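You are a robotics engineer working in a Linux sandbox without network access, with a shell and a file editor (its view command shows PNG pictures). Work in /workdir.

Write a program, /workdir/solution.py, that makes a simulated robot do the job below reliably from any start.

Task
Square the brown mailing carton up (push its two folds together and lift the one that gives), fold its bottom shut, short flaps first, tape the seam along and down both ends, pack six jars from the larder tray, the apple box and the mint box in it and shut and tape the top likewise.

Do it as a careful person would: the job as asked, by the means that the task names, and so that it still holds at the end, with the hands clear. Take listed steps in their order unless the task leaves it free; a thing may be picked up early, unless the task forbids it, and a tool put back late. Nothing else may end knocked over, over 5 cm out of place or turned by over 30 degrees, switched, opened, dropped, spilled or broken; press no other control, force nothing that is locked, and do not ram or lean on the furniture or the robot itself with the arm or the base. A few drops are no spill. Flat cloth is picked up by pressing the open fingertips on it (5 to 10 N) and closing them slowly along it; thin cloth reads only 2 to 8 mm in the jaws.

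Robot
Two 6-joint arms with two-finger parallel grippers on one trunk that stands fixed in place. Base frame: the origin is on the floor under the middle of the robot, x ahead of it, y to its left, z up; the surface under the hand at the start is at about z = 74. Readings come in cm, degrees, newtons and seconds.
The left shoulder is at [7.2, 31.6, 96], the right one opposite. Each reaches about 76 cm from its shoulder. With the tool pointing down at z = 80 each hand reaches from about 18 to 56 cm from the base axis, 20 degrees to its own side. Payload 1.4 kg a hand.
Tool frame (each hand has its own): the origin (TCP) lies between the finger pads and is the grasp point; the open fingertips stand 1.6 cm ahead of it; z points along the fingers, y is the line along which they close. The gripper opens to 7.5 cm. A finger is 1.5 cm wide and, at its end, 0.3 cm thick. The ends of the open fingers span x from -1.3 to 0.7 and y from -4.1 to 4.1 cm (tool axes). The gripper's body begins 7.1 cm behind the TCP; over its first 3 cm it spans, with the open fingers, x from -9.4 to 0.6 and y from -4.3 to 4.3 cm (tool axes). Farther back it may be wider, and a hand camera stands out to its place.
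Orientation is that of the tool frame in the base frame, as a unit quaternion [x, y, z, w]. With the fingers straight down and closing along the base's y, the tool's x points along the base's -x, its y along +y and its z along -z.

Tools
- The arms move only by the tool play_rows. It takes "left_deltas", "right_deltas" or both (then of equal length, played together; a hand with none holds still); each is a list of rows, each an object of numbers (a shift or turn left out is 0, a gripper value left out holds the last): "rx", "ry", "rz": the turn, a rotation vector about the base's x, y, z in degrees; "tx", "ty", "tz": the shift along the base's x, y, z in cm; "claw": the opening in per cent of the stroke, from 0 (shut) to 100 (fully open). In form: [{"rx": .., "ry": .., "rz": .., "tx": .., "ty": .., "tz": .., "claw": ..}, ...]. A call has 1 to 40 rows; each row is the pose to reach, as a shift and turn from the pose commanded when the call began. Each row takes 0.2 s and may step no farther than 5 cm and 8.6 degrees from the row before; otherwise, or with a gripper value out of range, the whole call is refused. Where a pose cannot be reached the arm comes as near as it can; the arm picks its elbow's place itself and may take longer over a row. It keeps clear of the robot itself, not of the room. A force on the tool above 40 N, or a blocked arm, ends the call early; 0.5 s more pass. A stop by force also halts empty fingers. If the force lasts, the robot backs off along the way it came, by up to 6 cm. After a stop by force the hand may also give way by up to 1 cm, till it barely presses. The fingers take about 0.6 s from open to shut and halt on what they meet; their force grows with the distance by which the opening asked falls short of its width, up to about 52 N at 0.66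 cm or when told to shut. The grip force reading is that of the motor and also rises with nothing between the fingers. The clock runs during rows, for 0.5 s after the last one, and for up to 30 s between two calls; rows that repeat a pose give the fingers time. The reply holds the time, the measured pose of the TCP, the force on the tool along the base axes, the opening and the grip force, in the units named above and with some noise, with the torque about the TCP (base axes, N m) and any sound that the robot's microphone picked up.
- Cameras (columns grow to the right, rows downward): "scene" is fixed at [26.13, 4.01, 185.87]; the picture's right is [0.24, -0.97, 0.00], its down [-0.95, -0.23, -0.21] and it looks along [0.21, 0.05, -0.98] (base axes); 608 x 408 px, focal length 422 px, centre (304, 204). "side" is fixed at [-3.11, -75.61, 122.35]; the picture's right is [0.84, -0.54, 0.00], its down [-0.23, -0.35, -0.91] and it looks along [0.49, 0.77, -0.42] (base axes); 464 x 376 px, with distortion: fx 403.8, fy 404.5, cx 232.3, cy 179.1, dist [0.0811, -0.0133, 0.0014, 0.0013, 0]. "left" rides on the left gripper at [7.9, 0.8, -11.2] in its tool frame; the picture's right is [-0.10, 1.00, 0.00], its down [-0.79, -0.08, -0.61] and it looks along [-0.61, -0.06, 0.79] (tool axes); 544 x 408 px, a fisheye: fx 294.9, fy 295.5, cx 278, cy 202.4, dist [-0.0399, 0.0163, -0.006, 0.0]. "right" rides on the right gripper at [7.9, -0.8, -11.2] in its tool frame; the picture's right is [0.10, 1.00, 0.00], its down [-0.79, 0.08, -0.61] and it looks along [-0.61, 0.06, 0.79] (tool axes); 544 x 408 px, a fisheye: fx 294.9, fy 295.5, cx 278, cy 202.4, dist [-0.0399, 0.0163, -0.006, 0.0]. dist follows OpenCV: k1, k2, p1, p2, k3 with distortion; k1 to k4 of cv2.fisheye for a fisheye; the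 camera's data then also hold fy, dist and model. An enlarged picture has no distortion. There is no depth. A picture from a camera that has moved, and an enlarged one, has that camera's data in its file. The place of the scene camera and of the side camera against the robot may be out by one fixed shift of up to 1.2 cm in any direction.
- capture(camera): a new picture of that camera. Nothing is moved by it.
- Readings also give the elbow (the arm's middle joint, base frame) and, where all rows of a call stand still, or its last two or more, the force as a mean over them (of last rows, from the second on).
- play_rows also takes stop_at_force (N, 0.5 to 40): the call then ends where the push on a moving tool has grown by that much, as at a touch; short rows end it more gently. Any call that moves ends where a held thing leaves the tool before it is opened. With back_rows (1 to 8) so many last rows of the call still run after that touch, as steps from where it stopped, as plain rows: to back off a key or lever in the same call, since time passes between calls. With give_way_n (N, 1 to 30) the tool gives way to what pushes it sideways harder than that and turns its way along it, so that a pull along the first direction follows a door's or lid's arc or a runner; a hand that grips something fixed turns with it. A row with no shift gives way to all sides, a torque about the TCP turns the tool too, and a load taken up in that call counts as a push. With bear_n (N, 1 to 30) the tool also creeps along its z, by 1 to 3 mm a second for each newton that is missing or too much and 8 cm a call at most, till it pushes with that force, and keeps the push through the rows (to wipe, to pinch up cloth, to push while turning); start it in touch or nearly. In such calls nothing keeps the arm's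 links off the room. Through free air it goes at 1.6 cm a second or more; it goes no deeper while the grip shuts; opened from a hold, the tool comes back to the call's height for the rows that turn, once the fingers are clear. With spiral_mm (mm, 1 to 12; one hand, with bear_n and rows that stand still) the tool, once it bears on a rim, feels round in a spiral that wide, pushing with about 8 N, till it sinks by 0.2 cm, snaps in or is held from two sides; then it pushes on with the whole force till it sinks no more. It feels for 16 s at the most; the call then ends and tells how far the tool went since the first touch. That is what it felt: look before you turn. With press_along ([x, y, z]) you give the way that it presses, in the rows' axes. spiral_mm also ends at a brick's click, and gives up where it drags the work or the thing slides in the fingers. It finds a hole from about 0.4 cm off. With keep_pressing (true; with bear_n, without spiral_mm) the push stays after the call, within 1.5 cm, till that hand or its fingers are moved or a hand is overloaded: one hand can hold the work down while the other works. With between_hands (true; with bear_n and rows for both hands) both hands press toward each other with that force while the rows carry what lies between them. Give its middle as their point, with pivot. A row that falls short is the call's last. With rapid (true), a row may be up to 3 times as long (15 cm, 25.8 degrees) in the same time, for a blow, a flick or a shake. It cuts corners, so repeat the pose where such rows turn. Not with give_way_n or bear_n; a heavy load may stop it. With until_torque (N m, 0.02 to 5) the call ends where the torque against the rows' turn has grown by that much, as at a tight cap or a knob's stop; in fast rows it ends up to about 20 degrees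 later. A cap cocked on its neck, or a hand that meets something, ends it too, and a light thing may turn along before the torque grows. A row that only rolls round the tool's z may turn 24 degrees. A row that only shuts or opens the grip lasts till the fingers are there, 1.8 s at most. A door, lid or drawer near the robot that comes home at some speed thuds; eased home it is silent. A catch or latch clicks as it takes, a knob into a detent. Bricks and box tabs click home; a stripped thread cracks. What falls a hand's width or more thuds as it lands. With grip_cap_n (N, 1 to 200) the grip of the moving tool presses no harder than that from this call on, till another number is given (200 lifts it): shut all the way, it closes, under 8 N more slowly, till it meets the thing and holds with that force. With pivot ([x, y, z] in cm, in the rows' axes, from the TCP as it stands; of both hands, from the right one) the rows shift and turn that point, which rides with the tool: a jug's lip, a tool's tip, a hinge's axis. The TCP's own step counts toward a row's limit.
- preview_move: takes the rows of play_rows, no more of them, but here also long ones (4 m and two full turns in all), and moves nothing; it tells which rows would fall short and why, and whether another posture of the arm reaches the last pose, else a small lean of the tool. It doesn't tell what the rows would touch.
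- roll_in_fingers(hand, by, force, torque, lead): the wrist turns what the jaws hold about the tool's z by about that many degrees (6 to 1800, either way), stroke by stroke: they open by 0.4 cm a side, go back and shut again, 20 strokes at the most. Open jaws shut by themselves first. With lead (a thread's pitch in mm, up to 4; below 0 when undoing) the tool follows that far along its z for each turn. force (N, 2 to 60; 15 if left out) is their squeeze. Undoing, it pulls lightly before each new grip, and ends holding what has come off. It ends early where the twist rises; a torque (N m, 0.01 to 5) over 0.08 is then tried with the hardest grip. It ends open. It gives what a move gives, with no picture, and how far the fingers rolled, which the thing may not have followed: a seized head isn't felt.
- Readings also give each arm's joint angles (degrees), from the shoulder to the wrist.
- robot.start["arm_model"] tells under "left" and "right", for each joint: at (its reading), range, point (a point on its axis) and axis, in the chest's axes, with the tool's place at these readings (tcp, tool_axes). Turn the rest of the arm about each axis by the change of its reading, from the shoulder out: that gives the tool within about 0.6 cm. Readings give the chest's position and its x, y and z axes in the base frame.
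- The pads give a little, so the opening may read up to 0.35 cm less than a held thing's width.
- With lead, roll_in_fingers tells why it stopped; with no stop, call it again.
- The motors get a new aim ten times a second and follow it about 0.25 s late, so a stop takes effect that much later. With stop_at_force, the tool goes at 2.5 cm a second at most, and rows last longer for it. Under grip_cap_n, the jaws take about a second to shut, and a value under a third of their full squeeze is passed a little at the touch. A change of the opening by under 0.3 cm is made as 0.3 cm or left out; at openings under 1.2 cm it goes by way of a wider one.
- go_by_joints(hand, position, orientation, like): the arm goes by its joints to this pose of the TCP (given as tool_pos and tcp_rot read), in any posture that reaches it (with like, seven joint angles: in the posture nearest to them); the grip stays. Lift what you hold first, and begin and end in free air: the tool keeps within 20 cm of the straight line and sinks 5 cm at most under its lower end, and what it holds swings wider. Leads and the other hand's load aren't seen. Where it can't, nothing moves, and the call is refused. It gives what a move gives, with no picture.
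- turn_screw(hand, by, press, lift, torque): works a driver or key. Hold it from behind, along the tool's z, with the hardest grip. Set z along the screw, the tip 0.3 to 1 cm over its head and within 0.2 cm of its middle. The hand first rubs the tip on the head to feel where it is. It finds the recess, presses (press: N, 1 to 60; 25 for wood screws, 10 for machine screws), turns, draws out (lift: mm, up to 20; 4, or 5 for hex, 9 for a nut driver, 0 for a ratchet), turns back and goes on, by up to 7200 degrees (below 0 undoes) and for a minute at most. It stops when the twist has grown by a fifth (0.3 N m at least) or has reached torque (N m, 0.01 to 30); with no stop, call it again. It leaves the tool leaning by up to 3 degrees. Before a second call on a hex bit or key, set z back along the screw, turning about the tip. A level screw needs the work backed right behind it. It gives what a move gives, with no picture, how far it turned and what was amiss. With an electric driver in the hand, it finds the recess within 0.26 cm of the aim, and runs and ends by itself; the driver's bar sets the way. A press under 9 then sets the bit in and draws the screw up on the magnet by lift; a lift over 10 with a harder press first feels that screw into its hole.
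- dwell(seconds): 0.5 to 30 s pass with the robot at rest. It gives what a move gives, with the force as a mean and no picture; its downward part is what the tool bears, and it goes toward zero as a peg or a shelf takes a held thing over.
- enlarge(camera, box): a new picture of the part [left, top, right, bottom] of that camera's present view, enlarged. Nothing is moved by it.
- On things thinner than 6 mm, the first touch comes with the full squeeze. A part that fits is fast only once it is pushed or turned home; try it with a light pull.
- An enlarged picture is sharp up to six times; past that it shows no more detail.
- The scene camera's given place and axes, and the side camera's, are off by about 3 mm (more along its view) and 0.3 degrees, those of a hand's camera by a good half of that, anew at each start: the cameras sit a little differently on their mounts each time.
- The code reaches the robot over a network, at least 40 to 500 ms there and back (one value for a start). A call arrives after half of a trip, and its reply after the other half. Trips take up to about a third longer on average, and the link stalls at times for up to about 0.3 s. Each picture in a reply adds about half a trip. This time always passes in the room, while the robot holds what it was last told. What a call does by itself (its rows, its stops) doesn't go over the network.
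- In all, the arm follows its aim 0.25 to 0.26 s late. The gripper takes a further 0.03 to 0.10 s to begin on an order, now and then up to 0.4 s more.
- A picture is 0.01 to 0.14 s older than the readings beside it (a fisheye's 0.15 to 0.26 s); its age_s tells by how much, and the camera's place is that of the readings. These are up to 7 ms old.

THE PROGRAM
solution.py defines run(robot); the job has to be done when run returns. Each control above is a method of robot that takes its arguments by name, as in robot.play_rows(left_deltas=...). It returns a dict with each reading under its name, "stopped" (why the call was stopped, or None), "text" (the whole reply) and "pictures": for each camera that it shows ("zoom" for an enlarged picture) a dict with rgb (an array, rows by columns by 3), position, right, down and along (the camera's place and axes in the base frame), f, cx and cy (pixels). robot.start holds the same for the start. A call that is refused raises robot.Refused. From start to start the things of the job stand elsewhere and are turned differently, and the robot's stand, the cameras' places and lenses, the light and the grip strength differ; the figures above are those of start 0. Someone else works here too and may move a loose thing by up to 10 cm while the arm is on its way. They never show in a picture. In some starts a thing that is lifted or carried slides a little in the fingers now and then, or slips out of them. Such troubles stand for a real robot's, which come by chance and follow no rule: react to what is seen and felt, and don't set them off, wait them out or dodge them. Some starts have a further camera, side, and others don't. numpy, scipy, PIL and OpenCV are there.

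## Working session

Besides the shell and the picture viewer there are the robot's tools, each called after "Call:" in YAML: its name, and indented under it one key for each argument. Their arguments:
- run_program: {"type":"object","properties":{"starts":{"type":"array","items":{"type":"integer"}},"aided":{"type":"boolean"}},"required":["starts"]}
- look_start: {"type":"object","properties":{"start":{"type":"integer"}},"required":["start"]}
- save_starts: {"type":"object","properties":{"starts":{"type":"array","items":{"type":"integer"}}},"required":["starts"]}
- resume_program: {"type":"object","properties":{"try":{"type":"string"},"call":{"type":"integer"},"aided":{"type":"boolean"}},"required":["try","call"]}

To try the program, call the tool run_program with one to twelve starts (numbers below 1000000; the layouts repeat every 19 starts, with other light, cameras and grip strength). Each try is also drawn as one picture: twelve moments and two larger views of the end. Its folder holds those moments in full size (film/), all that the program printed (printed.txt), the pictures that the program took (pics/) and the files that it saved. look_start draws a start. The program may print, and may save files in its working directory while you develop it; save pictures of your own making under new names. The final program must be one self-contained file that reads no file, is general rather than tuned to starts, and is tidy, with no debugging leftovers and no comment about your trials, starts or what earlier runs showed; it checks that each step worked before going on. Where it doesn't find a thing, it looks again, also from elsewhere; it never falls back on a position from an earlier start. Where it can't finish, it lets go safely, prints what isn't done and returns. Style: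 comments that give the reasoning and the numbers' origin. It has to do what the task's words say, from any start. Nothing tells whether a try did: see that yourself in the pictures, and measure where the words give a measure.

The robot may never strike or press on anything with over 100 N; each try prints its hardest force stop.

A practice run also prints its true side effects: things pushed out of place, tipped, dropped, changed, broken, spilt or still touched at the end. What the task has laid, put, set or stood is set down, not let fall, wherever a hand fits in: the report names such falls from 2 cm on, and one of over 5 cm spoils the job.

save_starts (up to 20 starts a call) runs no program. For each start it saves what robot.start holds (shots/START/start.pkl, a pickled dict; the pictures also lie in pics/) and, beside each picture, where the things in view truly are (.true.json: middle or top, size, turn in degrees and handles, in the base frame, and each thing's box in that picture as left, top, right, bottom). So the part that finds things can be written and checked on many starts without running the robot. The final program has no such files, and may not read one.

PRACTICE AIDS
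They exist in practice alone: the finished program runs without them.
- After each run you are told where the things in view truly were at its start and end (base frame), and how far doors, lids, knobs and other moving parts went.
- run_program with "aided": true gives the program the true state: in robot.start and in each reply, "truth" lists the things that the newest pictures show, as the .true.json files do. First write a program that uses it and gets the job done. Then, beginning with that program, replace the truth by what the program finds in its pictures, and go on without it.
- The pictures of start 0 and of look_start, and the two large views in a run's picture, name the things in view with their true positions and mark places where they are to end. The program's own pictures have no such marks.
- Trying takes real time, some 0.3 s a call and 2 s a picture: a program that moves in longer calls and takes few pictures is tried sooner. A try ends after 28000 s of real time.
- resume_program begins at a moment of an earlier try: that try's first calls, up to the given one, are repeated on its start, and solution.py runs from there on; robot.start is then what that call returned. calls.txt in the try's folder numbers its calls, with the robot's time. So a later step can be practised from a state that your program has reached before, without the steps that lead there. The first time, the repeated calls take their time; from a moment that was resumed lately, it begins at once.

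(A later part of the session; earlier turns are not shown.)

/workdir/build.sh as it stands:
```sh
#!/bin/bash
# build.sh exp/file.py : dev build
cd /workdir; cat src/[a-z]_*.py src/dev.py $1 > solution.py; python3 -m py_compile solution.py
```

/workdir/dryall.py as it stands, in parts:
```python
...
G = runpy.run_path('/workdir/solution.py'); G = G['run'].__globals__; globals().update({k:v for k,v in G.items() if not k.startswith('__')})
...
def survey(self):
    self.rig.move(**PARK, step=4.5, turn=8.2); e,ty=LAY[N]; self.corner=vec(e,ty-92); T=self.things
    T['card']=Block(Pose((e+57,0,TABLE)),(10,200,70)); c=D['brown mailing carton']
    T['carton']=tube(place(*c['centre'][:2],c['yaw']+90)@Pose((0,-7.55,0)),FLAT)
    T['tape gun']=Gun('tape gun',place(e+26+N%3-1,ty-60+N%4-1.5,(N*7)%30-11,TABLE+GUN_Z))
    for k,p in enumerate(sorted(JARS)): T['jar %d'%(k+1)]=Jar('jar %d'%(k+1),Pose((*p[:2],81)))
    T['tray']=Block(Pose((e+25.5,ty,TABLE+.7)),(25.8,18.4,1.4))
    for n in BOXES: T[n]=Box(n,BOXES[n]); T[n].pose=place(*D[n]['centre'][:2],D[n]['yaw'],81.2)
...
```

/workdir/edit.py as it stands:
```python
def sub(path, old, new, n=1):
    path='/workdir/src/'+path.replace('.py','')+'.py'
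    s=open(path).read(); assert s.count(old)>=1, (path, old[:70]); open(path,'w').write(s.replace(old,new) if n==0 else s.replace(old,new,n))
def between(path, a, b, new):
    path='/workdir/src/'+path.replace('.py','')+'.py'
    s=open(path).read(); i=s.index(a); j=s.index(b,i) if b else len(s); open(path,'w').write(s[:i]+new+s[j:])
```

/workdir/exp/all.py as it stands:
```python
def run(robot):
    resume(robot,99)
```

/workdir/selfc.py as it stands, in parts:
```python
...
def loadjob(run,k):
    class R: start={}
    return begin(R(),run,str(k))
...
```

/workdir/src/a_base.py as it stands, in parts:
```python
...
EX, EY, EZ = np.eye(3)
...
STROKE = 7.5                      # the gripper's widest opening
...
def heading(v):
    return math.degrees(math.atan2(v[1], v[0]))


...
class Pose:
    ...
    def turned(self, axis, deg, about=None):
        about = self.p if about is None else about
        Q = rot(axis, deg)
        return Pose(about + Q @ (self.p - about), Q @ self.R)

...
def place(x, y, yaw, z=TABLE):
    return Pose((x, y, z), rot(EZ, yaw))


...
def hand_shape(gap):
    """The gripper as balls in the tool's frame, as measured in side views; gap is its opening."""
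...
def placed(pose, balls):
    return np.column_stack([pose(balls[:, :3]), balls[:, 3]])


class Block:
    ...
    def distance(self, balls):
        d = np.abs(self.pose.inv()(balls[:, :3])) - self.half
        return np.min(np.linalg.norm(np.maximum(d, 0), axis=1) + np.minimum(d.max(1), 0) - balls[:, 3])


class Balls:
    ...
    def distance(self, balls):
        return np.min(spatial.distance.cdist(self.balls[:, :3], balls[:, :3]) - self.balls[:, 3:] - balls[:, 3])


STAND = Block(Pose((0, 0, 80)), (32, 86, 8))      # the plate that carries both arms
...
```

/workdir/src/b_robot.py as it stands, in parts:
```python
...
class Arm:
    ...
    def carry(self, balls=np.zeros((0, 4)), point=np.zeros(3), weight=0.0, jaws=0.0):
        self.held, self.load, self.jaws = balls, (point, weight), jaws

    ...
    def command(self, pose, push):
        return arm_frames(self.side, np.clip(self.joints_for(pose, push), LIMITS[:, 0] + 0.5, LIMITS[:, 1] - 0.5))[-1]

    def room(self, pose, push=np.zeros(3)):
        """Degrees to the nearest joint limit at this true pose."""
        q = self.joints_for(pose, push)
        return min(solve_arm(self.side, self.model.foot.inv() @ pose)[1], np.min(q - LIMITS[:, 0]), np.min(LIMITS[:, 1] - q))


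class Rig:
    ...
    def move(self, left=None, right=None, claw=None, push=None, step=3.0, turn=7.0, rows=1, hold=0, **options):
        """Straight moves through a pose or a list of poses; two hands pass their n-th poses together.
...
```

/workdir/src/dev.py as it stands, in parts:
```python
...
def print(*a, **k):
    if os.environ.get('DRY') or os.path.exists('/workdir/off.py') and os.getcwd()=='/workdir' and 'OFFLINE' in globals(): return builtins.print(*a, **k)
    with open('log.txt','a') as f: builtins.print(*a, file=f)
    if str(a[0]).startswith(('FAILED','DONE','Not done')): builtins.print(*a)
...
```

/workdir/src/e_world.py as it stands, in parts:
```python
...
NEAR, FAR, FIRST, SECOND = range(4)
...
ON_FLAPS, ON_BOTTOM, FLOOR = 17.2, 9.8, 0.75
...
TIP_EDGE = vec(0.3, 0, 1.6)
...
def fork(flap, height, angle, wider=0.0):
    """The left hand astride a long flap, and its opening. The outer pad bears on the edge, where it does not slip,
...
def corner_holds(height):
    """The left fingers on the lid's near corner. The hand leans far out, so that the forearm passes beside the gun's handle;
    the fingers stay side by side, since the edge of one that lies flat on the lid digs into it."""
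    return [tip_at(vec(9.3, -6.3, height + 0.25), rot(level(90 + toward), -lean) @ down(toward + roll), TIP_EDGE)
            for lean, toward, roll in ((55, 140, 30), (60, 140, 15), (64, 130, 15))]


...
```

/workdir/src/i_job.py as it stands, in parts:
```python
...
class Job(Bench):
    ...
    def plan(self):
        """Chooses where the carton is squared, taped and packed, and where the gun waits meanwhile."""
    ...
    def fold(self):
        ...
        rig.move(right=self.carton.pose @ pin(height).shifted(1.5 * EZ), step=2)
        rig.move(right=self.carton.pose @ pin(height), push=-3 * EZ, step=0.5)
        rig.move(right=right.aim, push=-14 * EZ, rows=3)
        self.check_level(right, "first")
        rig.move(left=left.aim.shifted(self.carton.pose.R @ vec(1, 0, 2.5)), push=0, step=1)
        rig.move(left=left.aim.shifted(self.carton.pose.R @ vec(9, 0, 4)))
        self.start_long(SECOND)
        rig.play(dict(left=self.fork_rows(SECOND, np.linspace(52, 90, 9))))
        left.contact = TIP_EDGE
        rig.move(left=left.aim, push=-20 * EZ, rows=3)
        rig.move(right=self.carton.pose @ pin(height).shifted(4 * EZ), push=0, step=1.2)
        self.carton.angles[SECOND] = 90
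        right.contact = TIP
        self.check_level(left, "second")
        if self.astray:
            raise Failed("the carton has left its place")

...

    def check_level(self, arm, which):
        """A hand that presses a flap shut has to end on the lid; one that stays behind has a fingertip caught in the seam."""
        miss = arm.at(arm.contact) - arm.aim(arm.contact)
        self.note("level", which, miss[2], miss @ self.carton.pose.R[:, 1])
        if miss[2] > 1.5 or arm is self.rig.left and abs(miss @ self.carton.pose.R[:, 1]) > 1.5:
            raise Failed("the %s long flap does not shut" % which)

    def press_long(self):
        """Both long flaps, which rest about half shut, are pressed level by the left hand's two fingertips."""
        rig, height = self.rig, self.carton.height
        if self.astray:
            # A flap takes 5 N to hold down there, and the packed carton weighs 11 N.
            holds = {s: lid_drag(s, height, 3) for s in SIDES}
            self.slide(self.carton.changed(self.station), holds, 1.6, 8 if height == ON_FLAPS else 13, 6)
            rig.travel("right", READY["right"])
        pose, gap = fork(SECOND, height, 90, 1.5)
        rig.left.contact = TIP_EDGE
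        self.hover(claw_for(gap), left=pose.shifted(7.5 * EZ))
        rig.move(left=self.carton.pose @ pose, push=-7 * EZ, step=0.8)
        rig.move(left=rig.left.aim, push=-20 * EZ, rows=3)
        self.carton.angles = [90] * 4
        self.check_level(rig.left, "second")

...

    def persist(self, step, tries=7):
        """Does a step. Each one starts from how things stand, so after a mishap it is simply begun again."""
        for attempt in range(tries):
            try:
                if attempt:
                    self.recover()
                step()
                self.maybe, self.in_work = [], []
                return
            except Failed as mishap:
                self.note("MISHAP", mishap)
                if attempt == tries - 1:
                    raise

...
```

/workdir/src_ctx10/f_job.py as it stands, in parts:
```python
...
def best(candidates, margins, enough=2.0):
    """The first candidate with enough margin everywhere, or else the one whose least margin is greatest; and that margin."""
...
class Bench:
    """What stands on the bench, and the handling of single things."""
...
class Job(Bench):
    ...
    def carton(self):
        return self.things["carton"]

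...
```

```bash
cd /workdir && cat edit.py && sed -n '/def turned/,/^$/p' src/a_base.py && sed -n '/^def hand_shape/,/^def /p' src/a_base.py && cat > /tmp/e1.py <<'EOF'
exec(open('/workdir/edit.py').read())
sub('src/i_job.py','''        left.contact = TIP_EDGE
        rig.move(left=left.aim, push=-20 * EZ, rows=3)
        rig.move(right=self.carton.pose @ pin''','''        self.bear_on_flaps()
        rig.move(right=self.carton.pose @ pin''')
sub('src/i_job.py','''        rig.move(left=rig.left.aim, push=-20 * EZ, rows=3)
        self.carton.angles = [90] * 4''','''        self.bear_on_flaps()
        self.carton.angles = [90] * 4''')
sub('src/i_job.py','''    def check_level(self, arm, which):''','''    def bear_on_flaps(self):
        """Raises the left hand's push to 20 N. For that the soft wrist is told a far deeper pose, which the robot refuses
        if it meets the stand; near the stand, the hand first swings aside round its fingertips."""
        arm, push = self.rig.left, -20 * EZ
        arm.contact = TIP_EDGE
        poses = [arm.aim] + [arm.aim.turned(EZ, -angle, arm.aim(TIP_EDGE)) for angle in range(4, 21, 4)]
        pose, _ = best(poses, lambda p: [STAND.distance(placed(arm.command(p, push), hand_shape(STROKE)))], 0)
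        if pose is not arm.aim:
            self.rig.move(left=pose, turn=3)
        self.rig.move(left=pose, push=push, rows=3)

    def check_level(self, arm, which):''')
EOF
python3 /tmp/e1.py && ./build.sh exp/all.py && cat > /tmp/t1.py <<'EOF'
exec(open('/workdir/selfc.py').read().split("if __name__")[0])
job=loadjob('090_start239',16); arm=job.rig.left; arm.carry(); arm.contact=TIP_EDGE
for h in (ON_BOTTOM,ON_FLAPS):
  for x,y,a in [(37.9,-3.4,137),(40,-1.7,139),(36,-3,140),(35,-4,146),(38,0,130),(38,-2,126),(40,-2,122),(42,0,138),(34,-2,126),(34,-10,138)]:
    F=place(x,y,a); p0=F@fork(SECOND,h,90)[0]
    out=[]
    for g in (0,4,8,12,16,20):
        p=p0.turned(EZ,-g,p0(TIP_EDGE)); c=arm.command(p,-20*EZ)
        out.append('%.1f/%.0f'%(STAND.distance(placed(c,hand_shape(7.5))),arm.room(p,-20*EZ)))
    cs=['%.1f'%STAND.distance(placed(arm.command(F@c,-20*EZ),hand_shape(0.0))) for c in corner_holds(h)]
    f6=['%.1f'%STAND.distance(placed(arm.command(F@fork(f,h,an)[0],-7*EZ),hand_shape(7.5))) for f in (FIRST,SECOND) for an in (0,52,72,90)]
    print(h,x,y,a,out,'corner',cs,'7N',f6)
EOF
python3 /tmp/t1.py
```

```text
def sub(path, old, new, n=1):
    path='/workdir/src/'+path.replace('.py','')+'.py'
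    s=open(path).read(); assert s.count(old)>=1, (path, old[:70]); open(path,'w').write(s.replace(old,new) if n==0 else s.replace(old,new,n))
def between(path, a, b, new):
    path='/workdir/src/'+path.replace('.py','')+'.py'
    s=open(path).read(); i=s.index(a); j=s.index(b,i) if b else len(s); open(path,'w').write(s[:i]+new+s[j:])
    def turned(self, axis, deg, about=None):
        about = self.p if about is None else about
        Q = rot(axis, deg)
        return Pose(about + Q @ (self.p - about), Q @ self.R)

def hand_shape(gap):
    """The gripper as balls in the tool's frame, as measured in side views; gap is its opening."""
    parts = [chain((-4.4, 0, -10), (-4.4, 0, -15), 2.9), chain((-4.4, 0, -17), (-4.4, 0, -17), 4.2),
             chain((-1.6, 0, -13.1), (7, 0, -13.1), 0.9), chain((8.5, -1, -12.6), (8.5, 1, -12.6), 1.6)]
    for s in (-1, 1):
        for z, back, thick in ((1.5, -0.5, 0.2), (0.7, -1.3, 0.35), (-0.3, -2.2, 0.5), (-1.5, -3.4, 0.8),
                               (-2.8, -4.9, 1.25), (-4.0, -6.4, 1.7)):
            y, r = s * (gap + thick) / 2, thick / 2
            parts.append(chain((0.6 - r, y, z), (back + r, y, z), r))
        parts.append(chain((-8.5, s * (gap / 2 + 1.15), -5.9), (-0.6, s * (gap / 2 + 1.15), -5.9), 1.15))
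        parts += [chain((-8.5, s * y, -8.0), (-0.3, s * y, -8.0), 0.9) for y in (1.1, 3.4)]
    return np.vstack(parts)


def arm_shape(side, pose):Traceback (most recent call last):
  File "/tmp/e1.py", line 2, in <module>
    sub('src/i_job.py','''        left.contact = TIP_EDGE
    ~~~^^^^^^^^^^^^^^^^^^^^^^^^^^^^^^^^^^^^^^^^^^^^^^^^^^
            rig.move(left=left.aim, push=-20 * EZ, rows=3)
            ^^^^^^^^^^^^^^^^^^^^^^^^^^^^^^^^^^^^^^^^^^^^^^
            rig.move(right=self.carton.pose @ pin''','''        self.bear_on_flaps()
            ^^^^^^^^^^^^^^^^^^^^^^^^^^^^^^^^^^^^^^^^^^^^^^^^^^^^^^^^^^^^^^^^^^^^^^^^
            rig.move(right=self.carton.pose @ pin''')
            ^^^^^^^^^^^^^^^^^^^^^^^^^^^^^^^^^^^^^^^^^
  File "<string>", line 3, in sub
FileNotFoundError: [Errno 2] No such file or directory: '/workdir/src/src/i_job.py'
python3.13: can't open file '/tmp/t1.py': [Errno 2] No such file or directory
```

```bash
cd /workdir && sed -i "s#'src/i_job.py'#'i_job'#" /tmp/e1.py && python3 /tmp/e1.py && ./build.sh exp/all.py; cat > /tmp/t1.py <<'EOF'
exec(open('/workdir/selfc.py').read().split("if __name__")[0])
job=loadjob('090_start239',16); arm=job.rig.left; arm.carry(); arm.contact=TIP_EDGE
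for h in (ON_BOTTOM,ON_FLAPS):
  for x,y,a in [(37.9,-3.4,137),(40,-1.7,139),(36,-3,140),(35,-4,146),(38,0,130),(38,-2,126),(40,-2,122),(42,0,138),(34,-2,126),(34,-10,138)]:
    F=place(x,y,a); p0=F@fork(SECOND,h,90)[0]
    out=[]
    for g in (0,4,8,12,16,20):
        p=p0.turned(EZ,-g,p0(TIP_EDGE)); c=arm.command(p,-20*EZ)
        out.append('%.1f/%.0f'%(STAND.distance(placed(c,hand_shape(7.5))),arm.room(p,-20*EZ)))
    cs=['%.1f'%STAND.distance(placed(arm.command(F@c,-20*EZ),hand_shape(0.0))) for c in corner_holds(h)]
    f6=['%.1f'%STAND.distance(placed(arm.command(F@fork(f,h,an)[0],-7*EZ),hand_shape(7.5))) for f in (FIRST,SECOND) for an in (0,52,72,90)]
    print(h,x,y,a,out,'corner',cs,'7N',f6)
EOF
python3 /tmp/t1.py
```

```text
9.8 37.9 -3.4 137 ['-1.4/25', '-1.3/25', '-0.7/26', '0.1/26', '0.9/27', '1.9/28'] corner ['9.2', '9.4', '13.8'] 7N ['7.1', '3.6', '1.2', '0.3', '1.9', '2.4', '1.9', '1.6']
9.8 40 -1.7 139 ['-0.8/26', '-0.3/26', '0.4/27', '1.2/27', '2.1/28', '3.1/29'] corner ['10.3', '10.6', '15.0'] 7N ['8.2', '4.8', '2.5', '1.7', '2.2', '3.9', '3.2', '3.0']
9.8 36 -3 140 ['-1.3/22', '-1.3/22', '-1.3/22', '-1.3/22', '-1.2/22', '-0.7/23'] corner ['5.8', '5.7', '9.8'] 7N ['4.9', '1.6', '-0.5', '-1.5', '1.7', '0.3', '0.1', '-0.9']
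9.8 35 -4 146 ['-1.5/24', '-1.4/23', '-1.4/23', '-1.3/22', '-1.3/22', '-1.3/22'] corner ['2.2', '1.3', '4.8'] 7N ['3.3', '1.0', '-0.3', '-1.5', '1.2', '-0.4', '-0.3', '-1.5']
9.8 38 0 130 ['-0.7/21', '0.1/22', '1.0/23', '2.1/25', '3.2/26', '4.4/28'] corner ['14.0', '14.8', '19.0'] 7N ['9.0', '5.2', '2.7', '2.1', '2.6', '4.6', '3.7', '3.3']
9.8 38 -2 126 ['0.6/25', '1.5/26', '2.5/27', '3.6/29', '4.8/31', '6.1/33'] corner ['16.1', '17.1', '20.6'] 7N ['10.3', '6.4', '4.0', '3.5', '3.1', '5.7', '4.9', '4.6']
9.8 40 -2 122 ['3.7/31', '4.8/32', '5.9/34', '7.1/36', '8.5/38', '9.9/41'] corner ['20.7', '21.7', '24.4'] 7N ['12.1', '8.1', '7.1', '6.8', '5.3', '8.7', '8.1', '7.8']
9.8 42 0 138 ['0.9/27', '1.6/28', '2.4/28', '3.2/29', '4.2/31', '5.3/32'] corner ['13.1', '13.5', '18.2'] 7N ['10.1', '6.7', '4.4', '3.7', '3.6', '6.1', '5.3', '5.1']
9.8 34 -2 126 ['-1.2/18', '-1.2/18', '-1.0/19', '-0.1/21', '1.0/22', '2.2/24'] corner ['12.1', '12.9', '16.6'] 7N ['7.0', '3.1', '0.5', '-0.3', '2.3', '2.1', '1.4', '0.8']
9.8 34 -10 138 ['-1.6/33', '-1.5/32', '-1.5/32', '-1.4/31', '-1.4/31', '-1.1/32'] corner ['4.4', '4.3', '7.9'] 7N ['4.3', '1.1', '-0.4', '-1.5', '1.3', '-0.3', '-0.2', '-1.5']
17.2 37.9 -3.4 137 ['5.8/33', '5.8/33', '5.9/33', '6.1/34', '6.3/34', '6.7/36'] corner ['13.1', '12.0', '15.4'] 7N ['12.1', '9.2', '7.2', '6.1', '9.2', '8.2', '7.9', '6.5']
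17.2 40 -1.7 139 ['5.8/34', '6.0/34', '6.2/34', '6.4/35', '6.8/36', '7.3/37'] corner ['14.0', '13.0', '16.5'] 7N ['12.7', '9.8', '7.6', '6.6', '9.4', '9.0', '8.5', '7.2']
17.2 36 -3 140 ['5.1/30', '5.0/30', '5.1/30', '5.2/30', '5.3/30', '5.6/31'] corner ['10.7', '9.2', '11.8'] 7N ['10.9', '8.5', '6.9', '5.9', '9.0', '7.4', '7.3', '5.9']
17.2 35 -4 146 ['4.7/32', '4.4/31', '4.2/31', '4.2/30', '4.1/30', '4.2/30'] corner ['8.5', '6.5', '7.5'] 7N ['10.3', '8.4', '7.0', '5.9', '8.5', '7.0', '7.1', '5.8']
17.2 38 0 130 ['6.0/29', '6.1/30', '6.4/31', '6.8/33', '7.4/34', '8.2/36'] corner ['17.0', '16.9', '21.2'] 7N ['13.0', '9.8', '7.6', '6.8', '9.8', '9.5', '8.8', '7.4']
17.2 38 -2 126 ['6.2/33', '6.6/34', '7.0/35', '7.6/36', '8.4/38', '9.3/40'] corner ['18.8', '18.9', '22.3'] 7N ['14.0', '10.4', '8.2', '7.5', '10.0', '10.3', '9.5', '8.2']
17.2 40 -2 122 ['7.6/38', '8.3/39', '9.1/41', '10.0/43', '11.1/45', '12.3/45'] corner ['23.0', '23.5', '25.5'] 7N ['16.5', '12.4', '10.2', '9.7', '11.2', '12.6', '11.7', '10.5']
17.2 42 0 138 ['6.3/35', '6.5/35', '6.9/36', '7.4/37', '7.9/38', '8.7/39'] corner ['16.2', '15.6', '19.6'] 7N ['14.0', '10.8', '8.6', '7.6', '10.1', '10.4', '9.7', '8.4']
17.2 34 -2 126 ['4.5/26', '4.7/27', '5.0/28', '5.4/29', '5.8/31', '6.2/33'] corner ['15.5', '15.2', '18.3'] 7N ['11.7', '8.3', '6.8', '6.0', '9.7', '8.4', '7.9', '6.3']
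17.2 34 -10 138 ['4.4/40', '4.2/39', '4.2/39', '4.2/38', '4.2/38', '4.4/39'] corner ['9.7', '8.0', '9.9'] 7N ['10.7', '8.4', '7.0', '5.8', '8.7', '7.0', '7.1', '5.8']
```

```bash
cd /workdir && cat dryall.py; cat off.py | head -40; ls runs | tail -30 | tr '\n' ' '
```

```text
"""kinematic dry run of the whole job on layout N: python3 dryall.py N [v]"""
import runpy, pickle, os, sys, json, numpy as np, glob, io, contextlib
from scipy.spatial.transform import Rotation
os.environ['DRY']='1'; os.makedirs('/tmp/dry', exist_ok=True)
G = runpy.run_path('/workdir/solution.py'); G = G['run'].__globals__; globals().update({k:v for k,v in G.items() if not k.startswith('__')})
N=int(sys.argv[1]); V=len(sys.argv)>2
LAY={0:(19,36.5),1:(29,21.5),2:(24,26.5),3:(24,26.5),4:(29,21.5),5:(29,41.5),6:(24,21.5),7:(19,26.5),11:(19,26.5),8:(14,26.5),9:(34,31.5),10:(19,31.5),18:(19,31.5),12:(19,36.5),16:(19,36.5),13:(24,36.5),14:(24,41.5),15:(24,41.5),17:(24,31.5)}
S = pickle.load(open(f'/workdir/shots/{N}/start.pkl', 'rb')); S.pop('truth',None)
D={}; JARS=set()
for f in glob.glob(f'/workdir/shots/{N}/pics/*.true.json'):
    for t in json.load(open(f))['things']:
        if t['name']=='jar': JARS.add(tuple(t['centre']))
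        else: D[t['name']]=t
SNAP=[0]
_go=Strip.go
def go(s,*st,**k): SNAP[0]=int(st[-1][2]==44); return _go(s,*st,**k)
Strip.go=go; Strip.miss=lambda s:np.zeros(3)
class Mock:
    class Refused(Exception): pass
    start = S; width=0.35
    def __init__(s): s.t = 0; s.claw=dict(left=100,right=100); s.w=dict(left=0,right=0); s.told={k:Pose(S[k+'_tool_pos'],Rotation.from_quat(S[k+'_tcp_rot']).as_matrix()) for k in SIDES}
    def reply(s):
        r = dict(stopped=None, text='heard: rip'+' snap'*SNAP[0], time=s.t, pictures={})
        for k in SIDES:
            p = s.told[k]; q = solve_arm(k, p)[0]
            r.update({k+'_joint angles': np.insert(q, 2, 0), k+'_tool_pos': p.p, k+'_tcp_rot': Rotation.from_matrix(p.R).as_quat(), k+'_ft_force': [0,0,7], k+'_moment': [0,0,0], k+'_finger_gap': max(s.claw[k]*.075,s.w[k]), k+'_finger_force': 20})
        return r
    def play_rows(s, **a):
        for k in SIDES:
            rows = a.get(k+'_deltas')
            if not rows: continue
            p0 = last = s.told[k]; assert len(rows) <= 40
            for r in rows:
                p = Pose(p0.p + [r['tx'], r['ty'], r['tz']], from_rotvec([r['rx'], r['ry'], r['rz']]) @ p0.R)
                d, an = last.gap(p); assert d <= 5 and an <= 8.6, (d, an); assert 0<=r['claw']<=100; last = p
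            s.told[k] = last; s.claw[k] = r['claw']; n = len(rows)
            if r['claw']>0: s.w[k]=0
            elif 'grip_cap_n' in a: s.w[k]=.35 if a['grip_cap_n']==20 else s.width
        s.t += 0.2*n + 0.7
        return s.reply()
    def dwell(s, seconds): s.t += seconds; return s.reply()
m = Mock()
def survey(self):
    self.rig.move(**PARK, step=4.5, turn=8.2); e,ty=LAY[N]; self.corner=vec(e,ty-92); T=self.things
    T['card']=Block(Pose((e+57,0,TABLE)),(10,200,70)); c=D['brown mailing carton']
    T['carton']=tube(place(*c['centre'][:2],c['yaw']+90)@Pose((0,-7.55,0)),FLAT)
    T['tape gun']=Gun('tape gun',place(e+26+N%3-1,ty-60+N%4-1.5,(N*7)%30-11,TABLE+GUN_Z))
    for k,p in enumerate(sorted(JARS)): T['jar %d'%(k+1)]=Jar('jar %d'%(k+1),Pose((*p[:2],81)))
    T['tray']=Block(Pose((e+25.5,ty,TABLE+.7)),(25.8,18.4,1.4))
    for n in BOXES: T[n]=Box(n,BOXES[n]); T[n].pose=place(*D[n]['centre'][:2],D[n]['yaw'],81.2)
Bench.survey=survey; Bench.refind=lambda *a:0; Bench.search=lambda *a:None; Job.see_carton=lambda *a,**k:0; Rig.look=lambda *a:None
G['gun_sits_right']=lambda v,g:True
CUR=['']
for K in (Jar,Box,Gun):
    def jaws(s,g,_j=K.jaws): m.width=_j(s,g); CUR[0]=s.name; return m.width
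    K.jaws=jaws
_p=G['_play']; import traceback
def play(self,tracks,**o):
    fr=[f for f in traceback.extract_stack() if 'solution' in f.filename and f.name not in ('move','<lambda>')]; where='%s:%d'%(fr[-1].name,fr[-1].lineno)+(' <%s:%d'%(fr[-2].name,fr[-2].lineno) if len(fr)>1 else '')
    n=len(next(iter(tracks.values()))); worst={}
    for k in range(n):
        B={s:a.shape(*tracks[s][k][:2]) if s in tracks else a.shape() for s,a in self.arms.items()}
        for s in tracks:
            c={name:t.distance(B[s]) for name,t in self.obstacles.items()}; c['arm']=Balls(B['left']).distance(B['right']); c['room']=self.arms[s].room(tracks[s][k][0],tracks[s][k][2])/2
            for name,v in c.items(): worst[s[0],name]=min(worst.get((s[0],name),99),v)
    free=fr[-1].name in ('travel','pack') or 'pack' in where and fr[-1].name=='let_go'
    bad={k:round(float(v),1) for k,v in worst.items() if v<(0.0 if free or k[1] not in ('carton','bench') else -2.5) and not (fr[-1].name in ('take','let_go') and k[1]==CUR[0])}
    if fr[-1].name in ('take','lower','let_go') and CUR[0]=='tape gun': bad.pop(('r','bench'),0)
    if bad: print('  LIMIT [%d]'%G['NCALL'][0],where,bad)
    return _p(self,tracks,**o)
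Rig.play=play; Rig.call=lambda self,name,**a:(G['NCALL'].__setitem__(0,G['NCALL'][0]+1),G['_call'](self,name,**a))[1]
os.chdir('/tmp/dry'); buf = io.StringIO()
try:
    with contextlib.redirect_stdout(buf): G['run'](m)
finally:
    L = [l for l in buf.getvalue().split('\n') if l and (V or any(w in l for w in ('LIMIT','FAILED','margins','shift','MISHAP')))]
    print('LAYOUT',N,LAY[N],'time %.0f calls %d'%(m.t,G['NCALL'][0])); print('\n'.join(L[:200 if V else 30]))
import glob,pickle
OFFLINE=1
for f in sorted(glob.glob('/workdir/src/[a-z]_*.py'))+['/workdir/src/dev.py']: exec(open(f).read())
np.set_printoptions(precision=2, suppress=True, linewidth=200)
def mkview(d):
    v=View.__new__(View); v.__dict__.update(d); v.pose=Pose(*d['pose']); return v
def save(name, v):
    cv2.imwrite(name, cv2.cvtColor(v.rgb if isinstance(v, View) else v, cv2.COLOR_RGB2BGR))
def loadpic(path):
    import json
    d=json.load(open(path+'.json')); d['rgb']=cv2.cvtColor(cv2.imread(path+'.png'),cv2.COLOR_BGR2RGB); return View(d)
def ortho(v,z,x0,x1,y0,y1,res):
    X,Y=np.meshgrid(np.arange(x1,x0,-res),np.arange(y1,y0,-res),indexing='ij')
    P=np.stack([X,Y,np.full_like(X,z)],-1)
    px=v.pixel(P).astype(np.float32)
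    ok=(((P-v.pose.p)@v.pose.R)[...,2]>1)&(px[...,0]>=0)&(px[...,1]>=0)&(px[...,0]<v.rgb.shape[1]-1)&(px[...,1]<v.rgb.shape[0]-1)
    return cv2.remap(v.rgb,px[...,0],px[...,1],cv2.INTER_LINEAR)*ok[...,None].astype(np.uint8),ok
def mkbench(d):
    b=BenchMap.__new__(BenchMap); b.__dict__.update(d); b.pose=Pose(*d['pose']); b.points=grid(Pose((0,0,TABLE)),b.XS,b.YS,b.RES); return b
def benches():
    import json
    for f in sorted(glob.glob('/workdir/runs/005*/data.pkl'))+sorted(glob.glob('/workdir/runs/004*/data.pkl')):
        s=int(f.split('start')[1].split('/')[0]); D=pickle.load(open(f,'rb'))
        b=mkbench(D['map']) if 'map' in D else BenchMap([mkview(t) for t in D['tiles']])
        yield s,b,json.load(open(f'/workdir/shots/{s%19}/pics/000_scene.true.json'))['things']
def loadsee(path):
    D=pickle.load(open(path+'.pkl','rb')); v=View.__new__(View); v.__dict__.update(_live(D['view'])); v.rgb=cv2.imread(path+'.png')[...,::-1].copy()
    return v,{k:_live(x) for k,x in D.items() if k!='view'}
def drawballs(v,img,balls,col):
    m=np.zeros(img.shape[:2],np.uint8)
    for b in balls: cv2.circle(m,tuple(int(round(c*8)) for c in v.pixel(b[:3])),int(8*b[3]*cm_in_pixels(v,b[:3])),1,-1,shift=3)
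    cv2.drawContours(img,cv2.findContours(m,cv2.RETR_LIST,cv2.CHAIN_APPROX_NONE)[0],-1,col,1)
097_start251 098_start251 099_start234 100_start237 101_start254 101_start255 101_start256 101_start257 101_start258 101_start259 101_start260 101_start261 101_start262 101_start263 101_start264 101_start265 102_start251 103_start266 103_start267 103_start268 103_start269 103_start270 103_start271 103_start272 103_start273 103_start274 103_start275 103_start276 103_start277 104_start272 
```

```bash
cd /workdir && nproc && cat > /tmp/t2.py <<'EOF'
import sys
src=open('/workdir/dryall.py').read().split("_p=G['_play']")[0]
exec(src)
import time
def stand_gap(job,frame):
    arm=job.rig.left; arm.contact=TIP_EDGE
    return STAND.distance(placed(arm.command(frame@fork(SECOND,ON_BOTTOM,90)[0],-20*EZ),hand_shape(7.5)))
out=[]
for extra in (None,0.5,):
    job=Job(m); Bench.note=lambda s,*a: out.append(str(np.round(a[1:],1))) if a[0]=='margins' else 0
    job.survey()
    if extra is not None:
        ch=job.corner_hold
        job.corner_hold=lambda f,h,g: (0,min(ch(f,h,g)[1], stand_gap(job,f)/2+extra if h==ON_BOTTOM else 9))
    t=time.process_time(); job.plan()
    out.append('%s %.0f gap %.1f t%.0f |'%(job.upright.p[:2],heading(job.upright.R[:,0]),stand_gap(job,job.upright),time.process_time()-t))
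print(N,*out)
EOF
cd /tmp && (seq 0 18 | xargs -P 4 -I{} sh -c 'python3 /tmp/t2.py {} 2>&1 | tail -1')
```

```text
2
1 [2.4 2.1 2.5 4.2 2.7] [40. -1.] 134 gap 0.1 t7 | [2.4 1.5 2.5 4.2 2.7] [40. -2.] 126 gap 2.5 t42 |
0 [2.4 2.1 2.  4.4 2.2] [40. -1.] 134 gap 0.1 t12 | [2.4 1.6 2.  4.4 2.2] [42.  0.] 130 gap 3.0 t43 |
2 [2.4 2.1 2.1 4.4 2.2] [40. -1.] 134 gap 0.1 t7 | [2.4 1.6 2.1 4.4 2.2] [42.  0.] 130 gap 3.0 t54 |
3 [2.4 2.1 3.2 4.4 2.1] [40. -1.] 134 gap 0.1 t8 | [2.4 1.6 3.2 4.4 2.1] [42.  0.] 130 gap 3.0 t54 |
5 [2.4 2.1 2.1 4.4 2.1] [40. -1.] 134 gap 0.1 t7 | [2.4 1.6 2.1 4.4 2.1] [42.  0.] 130 gap 3.0 t24 |
4 [2.4 2.1 2.6 4.2 2.1] [40. -1.] 134 gap 0.1 t7 | [2.4 1.5 2.6 4.2 2.1] [40. -2.] 126 gap 2.5 t41 |
7 [2.4 2.1 2.5 4.4 2.2] [40. -1.] 134 gap 0.1 t10 | [2.4 1.6 2.5 4.4 2.2] [42.  0.] 130 gap 3.0 t53 |
8 [2.4 2.1 2.  4.4 2.2] [40. -1.] 134 gap 0.1 t8 | [2.4 1.6 2.  4.4 2.2] [42.  0.] 130 gap 3.0 t52 |
6 [2.4 1.8 2.6 4.2 2.1] [38. -4.] 126 gap 0.8 t48 | [2.4 1.4 2.6 4.2 2.1] [38. -4.] 122 gap 2.0 t55 |
9 [1.5 1.5 2.8 3.2 2.5] [43.  1.] 130 gap 3.9 t34 | [1.5 1.5 2.8 3.2 2.5] [43.  1.] 130 gap 3.9 t35 |
10 [2.4 2.3 2.1 4.4 2.6] [40. -1.] 138 gap -0.8 t13 | [2.4 1.6 2.1 4.4 2.6] [42.  0.] 130 gap 3.0 t50 |
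13 [2.4 2.1 2.6 4.4 2.5] [40. -1.] 134 gap 0.1 t6 | [2.4 1.6 2.6 4.4 2.5] [42.  0.] 130 gap 3.0 t38 |
11 [2.4 2.1 2.8 4.4 2.6] [40. -1.] 134 gap 0.1 t11 | [2.4 1.6 2.8 4.4 2.6] [42.  0.] 130 gap 3.0 t56 |
12 [2.4 2.1 2.1 4.4 2.3] [40. -1.] 134 gap 0.1 t10 | [2.4 1.6 2.1 4.4 2.3] [42.  0.] 130 gap 3.0 t39 |
14 [2.4 2.  2.1 4.4 2.3] [40.  0.] 138 gap -0.9 t12 | [2.4 1.6 2.1 4.4 2.3] [42.  0.] 130 gap 3.0 t27 |
15 [2.4 2.  2.1 4.4 2.1] [40.  0.] 138 gap -0.9 t12 | [2.4 1.6 2.1 4.4 2.1] [42.  0.] 130 gap 3.0 t24 |
16 [2.4 2.1 2.1 4.4 2. ] [40. -1.] 134 gap 0.1 t9 | [2.4 1.6 2.1 4.4 2. ] [42.  0.] 130 gap 3.0 t38 |
17 [2.4 2.1 2.3 4.4 2.6] [40. -1.] 134 gap 0.1 t6 | [2.4 1.6 2.3 4.4 2.6] [41. -1.] 130 gap 2.1 t49 |
18 [2.4 2.3 2.4 4.4 2.6] [40. -1.] 138 gap -0.8 t11 | [2.4 1.6 2.4 4.4 2.6] [42.  0.] 130 gap 3.0 t42 |
```

```bash
cd /workdir && cat > /tmp/e2.py <<'EOF'
exec(open('/workdir/edit.py').read())
between('i_job','    def bear_on_flaps','    def check_level','''    def bear_on_flaps(self):
        """Raises the left hand's push to 20 N. For that the soft wrist is told a far deeper pose, which the robot refuses
        from 1 cm inside its stand on (by preview_move): there the hand first swings aside, and at worst pushes less."""
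        arm = self.rig.left
        arm.contact = TIP_EDGE
        for swing, force in ((0, 20), (6, 20), (12, 20), (18, 17), (24, 13)):
            pose = arm.aim.turned(EZ, -swing, arm.aim(TIP_EDGE))
            if STAND.distance(placed(arm.command(pose, -force * EZ), hand_shape(STROKE))) > -0.4:
                break
        self.note("bear", swing, force)
        if swing:
            self.rig.move(left=pose, turn=3)
        self.rig.move(left=pose, push=-force * EZ, rows=3)

''')
sub('i_job','def persist(self, step, tries=7)','def persist(self, step, tries=10)')
EOF
python3 /tmp/e2.py; cat src/e_xfit.py; cat runs/103_start277/printed.txt | tail -5; cat exp/all.py; cat build.sh final.sh
```

```text
# ----------------------------------------------------------- seeing the carton

class EdgeMap:
    """The straight edges of a picture, as vectors at twice their direction, so that an edge's two senses are one."""

    def __init__(self, view, hidden):
        self.view = view
        colours = log_colours(view.rgb)
        colours = 2 * colours - colours.mean(-1, keepdims=True)     # card and wood differ more in tint than in brightness
        # The flutes make a cut edge a row of dashes some 9 pixels apart, so steps are averaged over more than that length.
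        y, x = np.mgrid[-16:17, -16:17].astype(np.float32)
        field, total = 0, 0
        for angle in np.arange(12) * math.pi / 12:
            along, across = x * math.cos(angle) + y * math.sin(angle), y * math.cos(angle) - x * math.sin(angle)
            kernel = across * np.exp(-0.5 * ((along / 6.5) ** 2 + (across / 0.75) ** 2))
            energy = blur((cv2.filter2D(colours, -1, kernel / (kernel * across).sum()) ** 2).mean(-1), 1.0)
            field, total = field + energy[..., None] * np.float32([math.cos(2 * angle), math.sin(2 * angle)]), total + energy
        size, shown = np.sqrt(total) + 1e-6, (~hidden).astype(np.float32)
        field *= (shown / (size * (size + 0.01)))[..., None]
        # Taking off the wider neighbourhood leaves nothing of the wood's grain.
        self.fine, self.coarse = (np.dstack([(blur(field, a) - blur(field, b)) * gain * shown[..., None], shown])
                                  for a, b, gain in ((1.0, 6.0, 1.6), (2.5, 10.0, 2.0)))

    def score(self, points, ways, weights, shifts=np.zeros(3), coarse=False):
        """The length of edge (cm) found at these points, less a fifth of what is in view; one for each shift."""
        step = self.view.pixel(points + 0.1 * ways) - self.view.pixel(points)
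        u, v = step.T / (np.linalg.norm(step, axis=1) + 1e-9)
        wanted = np.column_stack([u * u - v * v, 2 * u * v, np.full(len(u), -0.2)]) * weights[:, None]
        found = pick(self.coarse if coarse else self.fine, self.view.pixel(points + shifts[..., None, :]))
        return (found * wanted).sum((-1, -2))


def carton_lines(carton, panels):
    """The carton's edges as (start, end, plainness, panel); an unbent crease hardly shows."""
    for k, (frame, half, length) in enumerate(panels):
        if k < 4:
            # A wall's frame is that of a flap folded down inside, so its x points inward.
            across = [(-0.1, length, 1.0)] + [(-0.2, DEEP - 0.8 * (k < FIRST), 0.3)] * (carton.height == ON_FLAPS)
        else:
            across = [(0.1, 0, np.interp(abs(carton.angles[k - 4]), [10, 40], [0.3, 1]))]
            across += [(0, length - TAPE_WIDTH / 2, 0.4) if carton.taped and k - 4 >= FIRST else (0, length, 1.0)]
        for x, z, weight in across:
            yield frame(x, -half, z), frame(x, half, z), weight, k
        for y in (-half, half):
            yield frame(0, y, 0), frame(0, y, length), 1.0, k


def carton_edges(carton, eye):
    """Points along the edges that the carton does not itself hide from the eye, their directions and weights (cm as seen)."""
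    panels, rows = carton.panels(), []
    for a, b, weight, k in carton_lines(carton, panels):
        size = np.linalg.norm(np.cross(b - a, unit(a + b - 2 * eye)))
        n = math.ceil(size / 0.8)
        rows.append(np.column_stack([a + np.outer((np.arange(n) + 0.5) / n, b - a), np.tile([*unit(b - a), weight * size / n, k], (n, 1))]))
    rows = np.vstack(rows)
    for k, (frame, half, length) in enumerate(panels):
        p, e = frame.inv()(rows[:, :3]), frame.inv()(eye)
        t = p[:, 0] / (p[:, 0] - e[0] + 1e-9)
        hit = np.abs(p + t[:, None] * (e - p) - (0, 0, length / 2))
        rows = rows[(rows[:, 7] == k) | (np.abs(p[:, 0]) < 0.22) | (t < 0) | (hit[:, 1] > half + 0.1) | (hit[:, 2] > length / 2 + 0.1)]
    points, ways, weights = rows[:, :3], rows[:, 3:6], rows[:, 6]

    # Edges that fall together in the picture share one edge's worth.
    sight = points - eye
    sight /= np.linalg.norm(sight, axis=1, keepdims=True)
    normal = np.cross(sight, ways)
    normal /= np.linalg.norm(normal, axis=1, keepdims=True) + 1e-9
    seen = sight * np.linalg.norm(points.mean(0) - eye)
    i, j = spatial.cKDTree(seen).query_pairs(1.0, output_type="ndarray").T
    apart = seen[i] - seen[j]
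    aside = (apart * normal[i]).sum(1)
    along = np.sqrt(np.maximum((apart ** 2).sum(1) - aside ** 2, 0))
    alike = np.maximum(1 - along / 0.8, 0) * np.exp(-(aside / 0.45) ** 2) * (normal[i] * normal[j]).sum(1) ** 8
    crowd = weights + np.bincount(i, alike * weights[j], len(rows)) + np.bincount(j, alike * weights[i], len(rows))
    return points, ways, weights / np.maximum(crowd / 0.8, 1)


Fit = collections.namedtuple("Fit", "score share carton")


def fit_carton(edges, guess, reach, turn, flaps=(), skews=()):
    """The carton within reach cm and turn degrees of the guess that the edges bear out best, with the length and
    the share of its edges that are found. The named flaps may have any angle, and the walls any of the skews."""
    eye, middle = edges.view.pose.p, guess.middle

    def doubt(c):
        """In cm of edge: what it takes to believe in a change."""
        return (3 * min(np.linalg.norm(c.middle - middle) / 4, 1) + 3 * min(c.pose.gap(guess.pose)[1] / 12, 1)
                + 0.05 * abs(c.skew - guess.skew) + 0.08 * np.minimum(np.abs(np.subtract(c.angles, guess.angles)), 60).sum())

    def score(c):
        return edges.score(*carton_edges(c, eye)) - doubt(c)

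    def slide(c, coarse):
        points, ways, weights = carton_edges(c, eye)

        def moved_score(pose):
            move = pose @ Pose(-middle)
            return edges.score(move(points), ways @ move.R.T, weights, coarse=coarse) - doubt(c.changed(move @ c.pose))

        return c.changed(climb(moved_score, Pose(middle), 0.3 if coarse else 0.15)[0] @ Pose(-middle) @ c.pose)

    def bend(c):
        for flap in flaps:
            c = max((c.changed(flap=flap, angle=a) for a in [c.angles[flap], *range(-24, 109, 4)]), key=score)
        # Of a lying carton mostly the upper wall shows, so that keeps its place.
        shifts = [WIDE / 2 * (level(c.skew) - level(s))[1] * c.lying for s in skews]
        return max([c] + [c.changed(c.pose @ Pose(d * EX), s) for d, s in zip(shifts, skews)], key=score)

    span = np.arange(-reach, reach + 0.01, 0.5)
    shifts = np.stack(np.meshgrid(span, span, [0.0]), -1).reshape(-1, 3)
    trials = []
    for yaw in np.arange(-turn, turn + 0.01, 2.5):
        pose = guess.pose.turned(EZ, yaw, middle)
        scores = edges.score(*(a[::2] for a in carton_edges(guess.changed(pose), eye)), shifts, True)
        trials += [(scores[k], pose.shifted(shifts[k])) for k in np.argsort(-scores)[:8]]
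    starts = [guess.pose]
    for _, pose in sorted(trials, key=lambda t: -t[0]):
        if len(starts) < 4 and all(pose.gap(p)[0] > 1.1 or pose.gap(p)[1] > 4 for p in starts[1:]):
            starts.append(pose)
    fits = sorted((slide(slide(guess.changed(pose), True), False) for pose in starts), key=score)
    found = max((slide(bend(c), False) for c in fits[-2:]), key=score)
    points, ways, weights = carton_edges(found, eye)
    in_view = weights @ pick(edges.fine, edges.view.pixel(points))[:, 2]
    length = edges.score(points, ways, weights)
    return Fit(length, length / (in_view + 5), found)
Not done: tape the top, put the tape gun back (the tape gun is out of reach).
def run(robot):
    resume(robot,99)
#!/bin/bash
# build.sh exp/file.py : dev build
cd /workdir; cat src/[a-z]_*.py src/dev.py $1 > solution.py; python3 -m py_compile solution.py
#!/bin/bash
# final.sh [out] : the tidy build, without the development notes
cd /workdir; out=${1:-solution.py}
cat src/[a-i]_*.py | grep -v '\.note(' > $out; python3 -m py_compile $out && (python3 -m pyflakes $out 2>/dev/null; wc -l $out)
```

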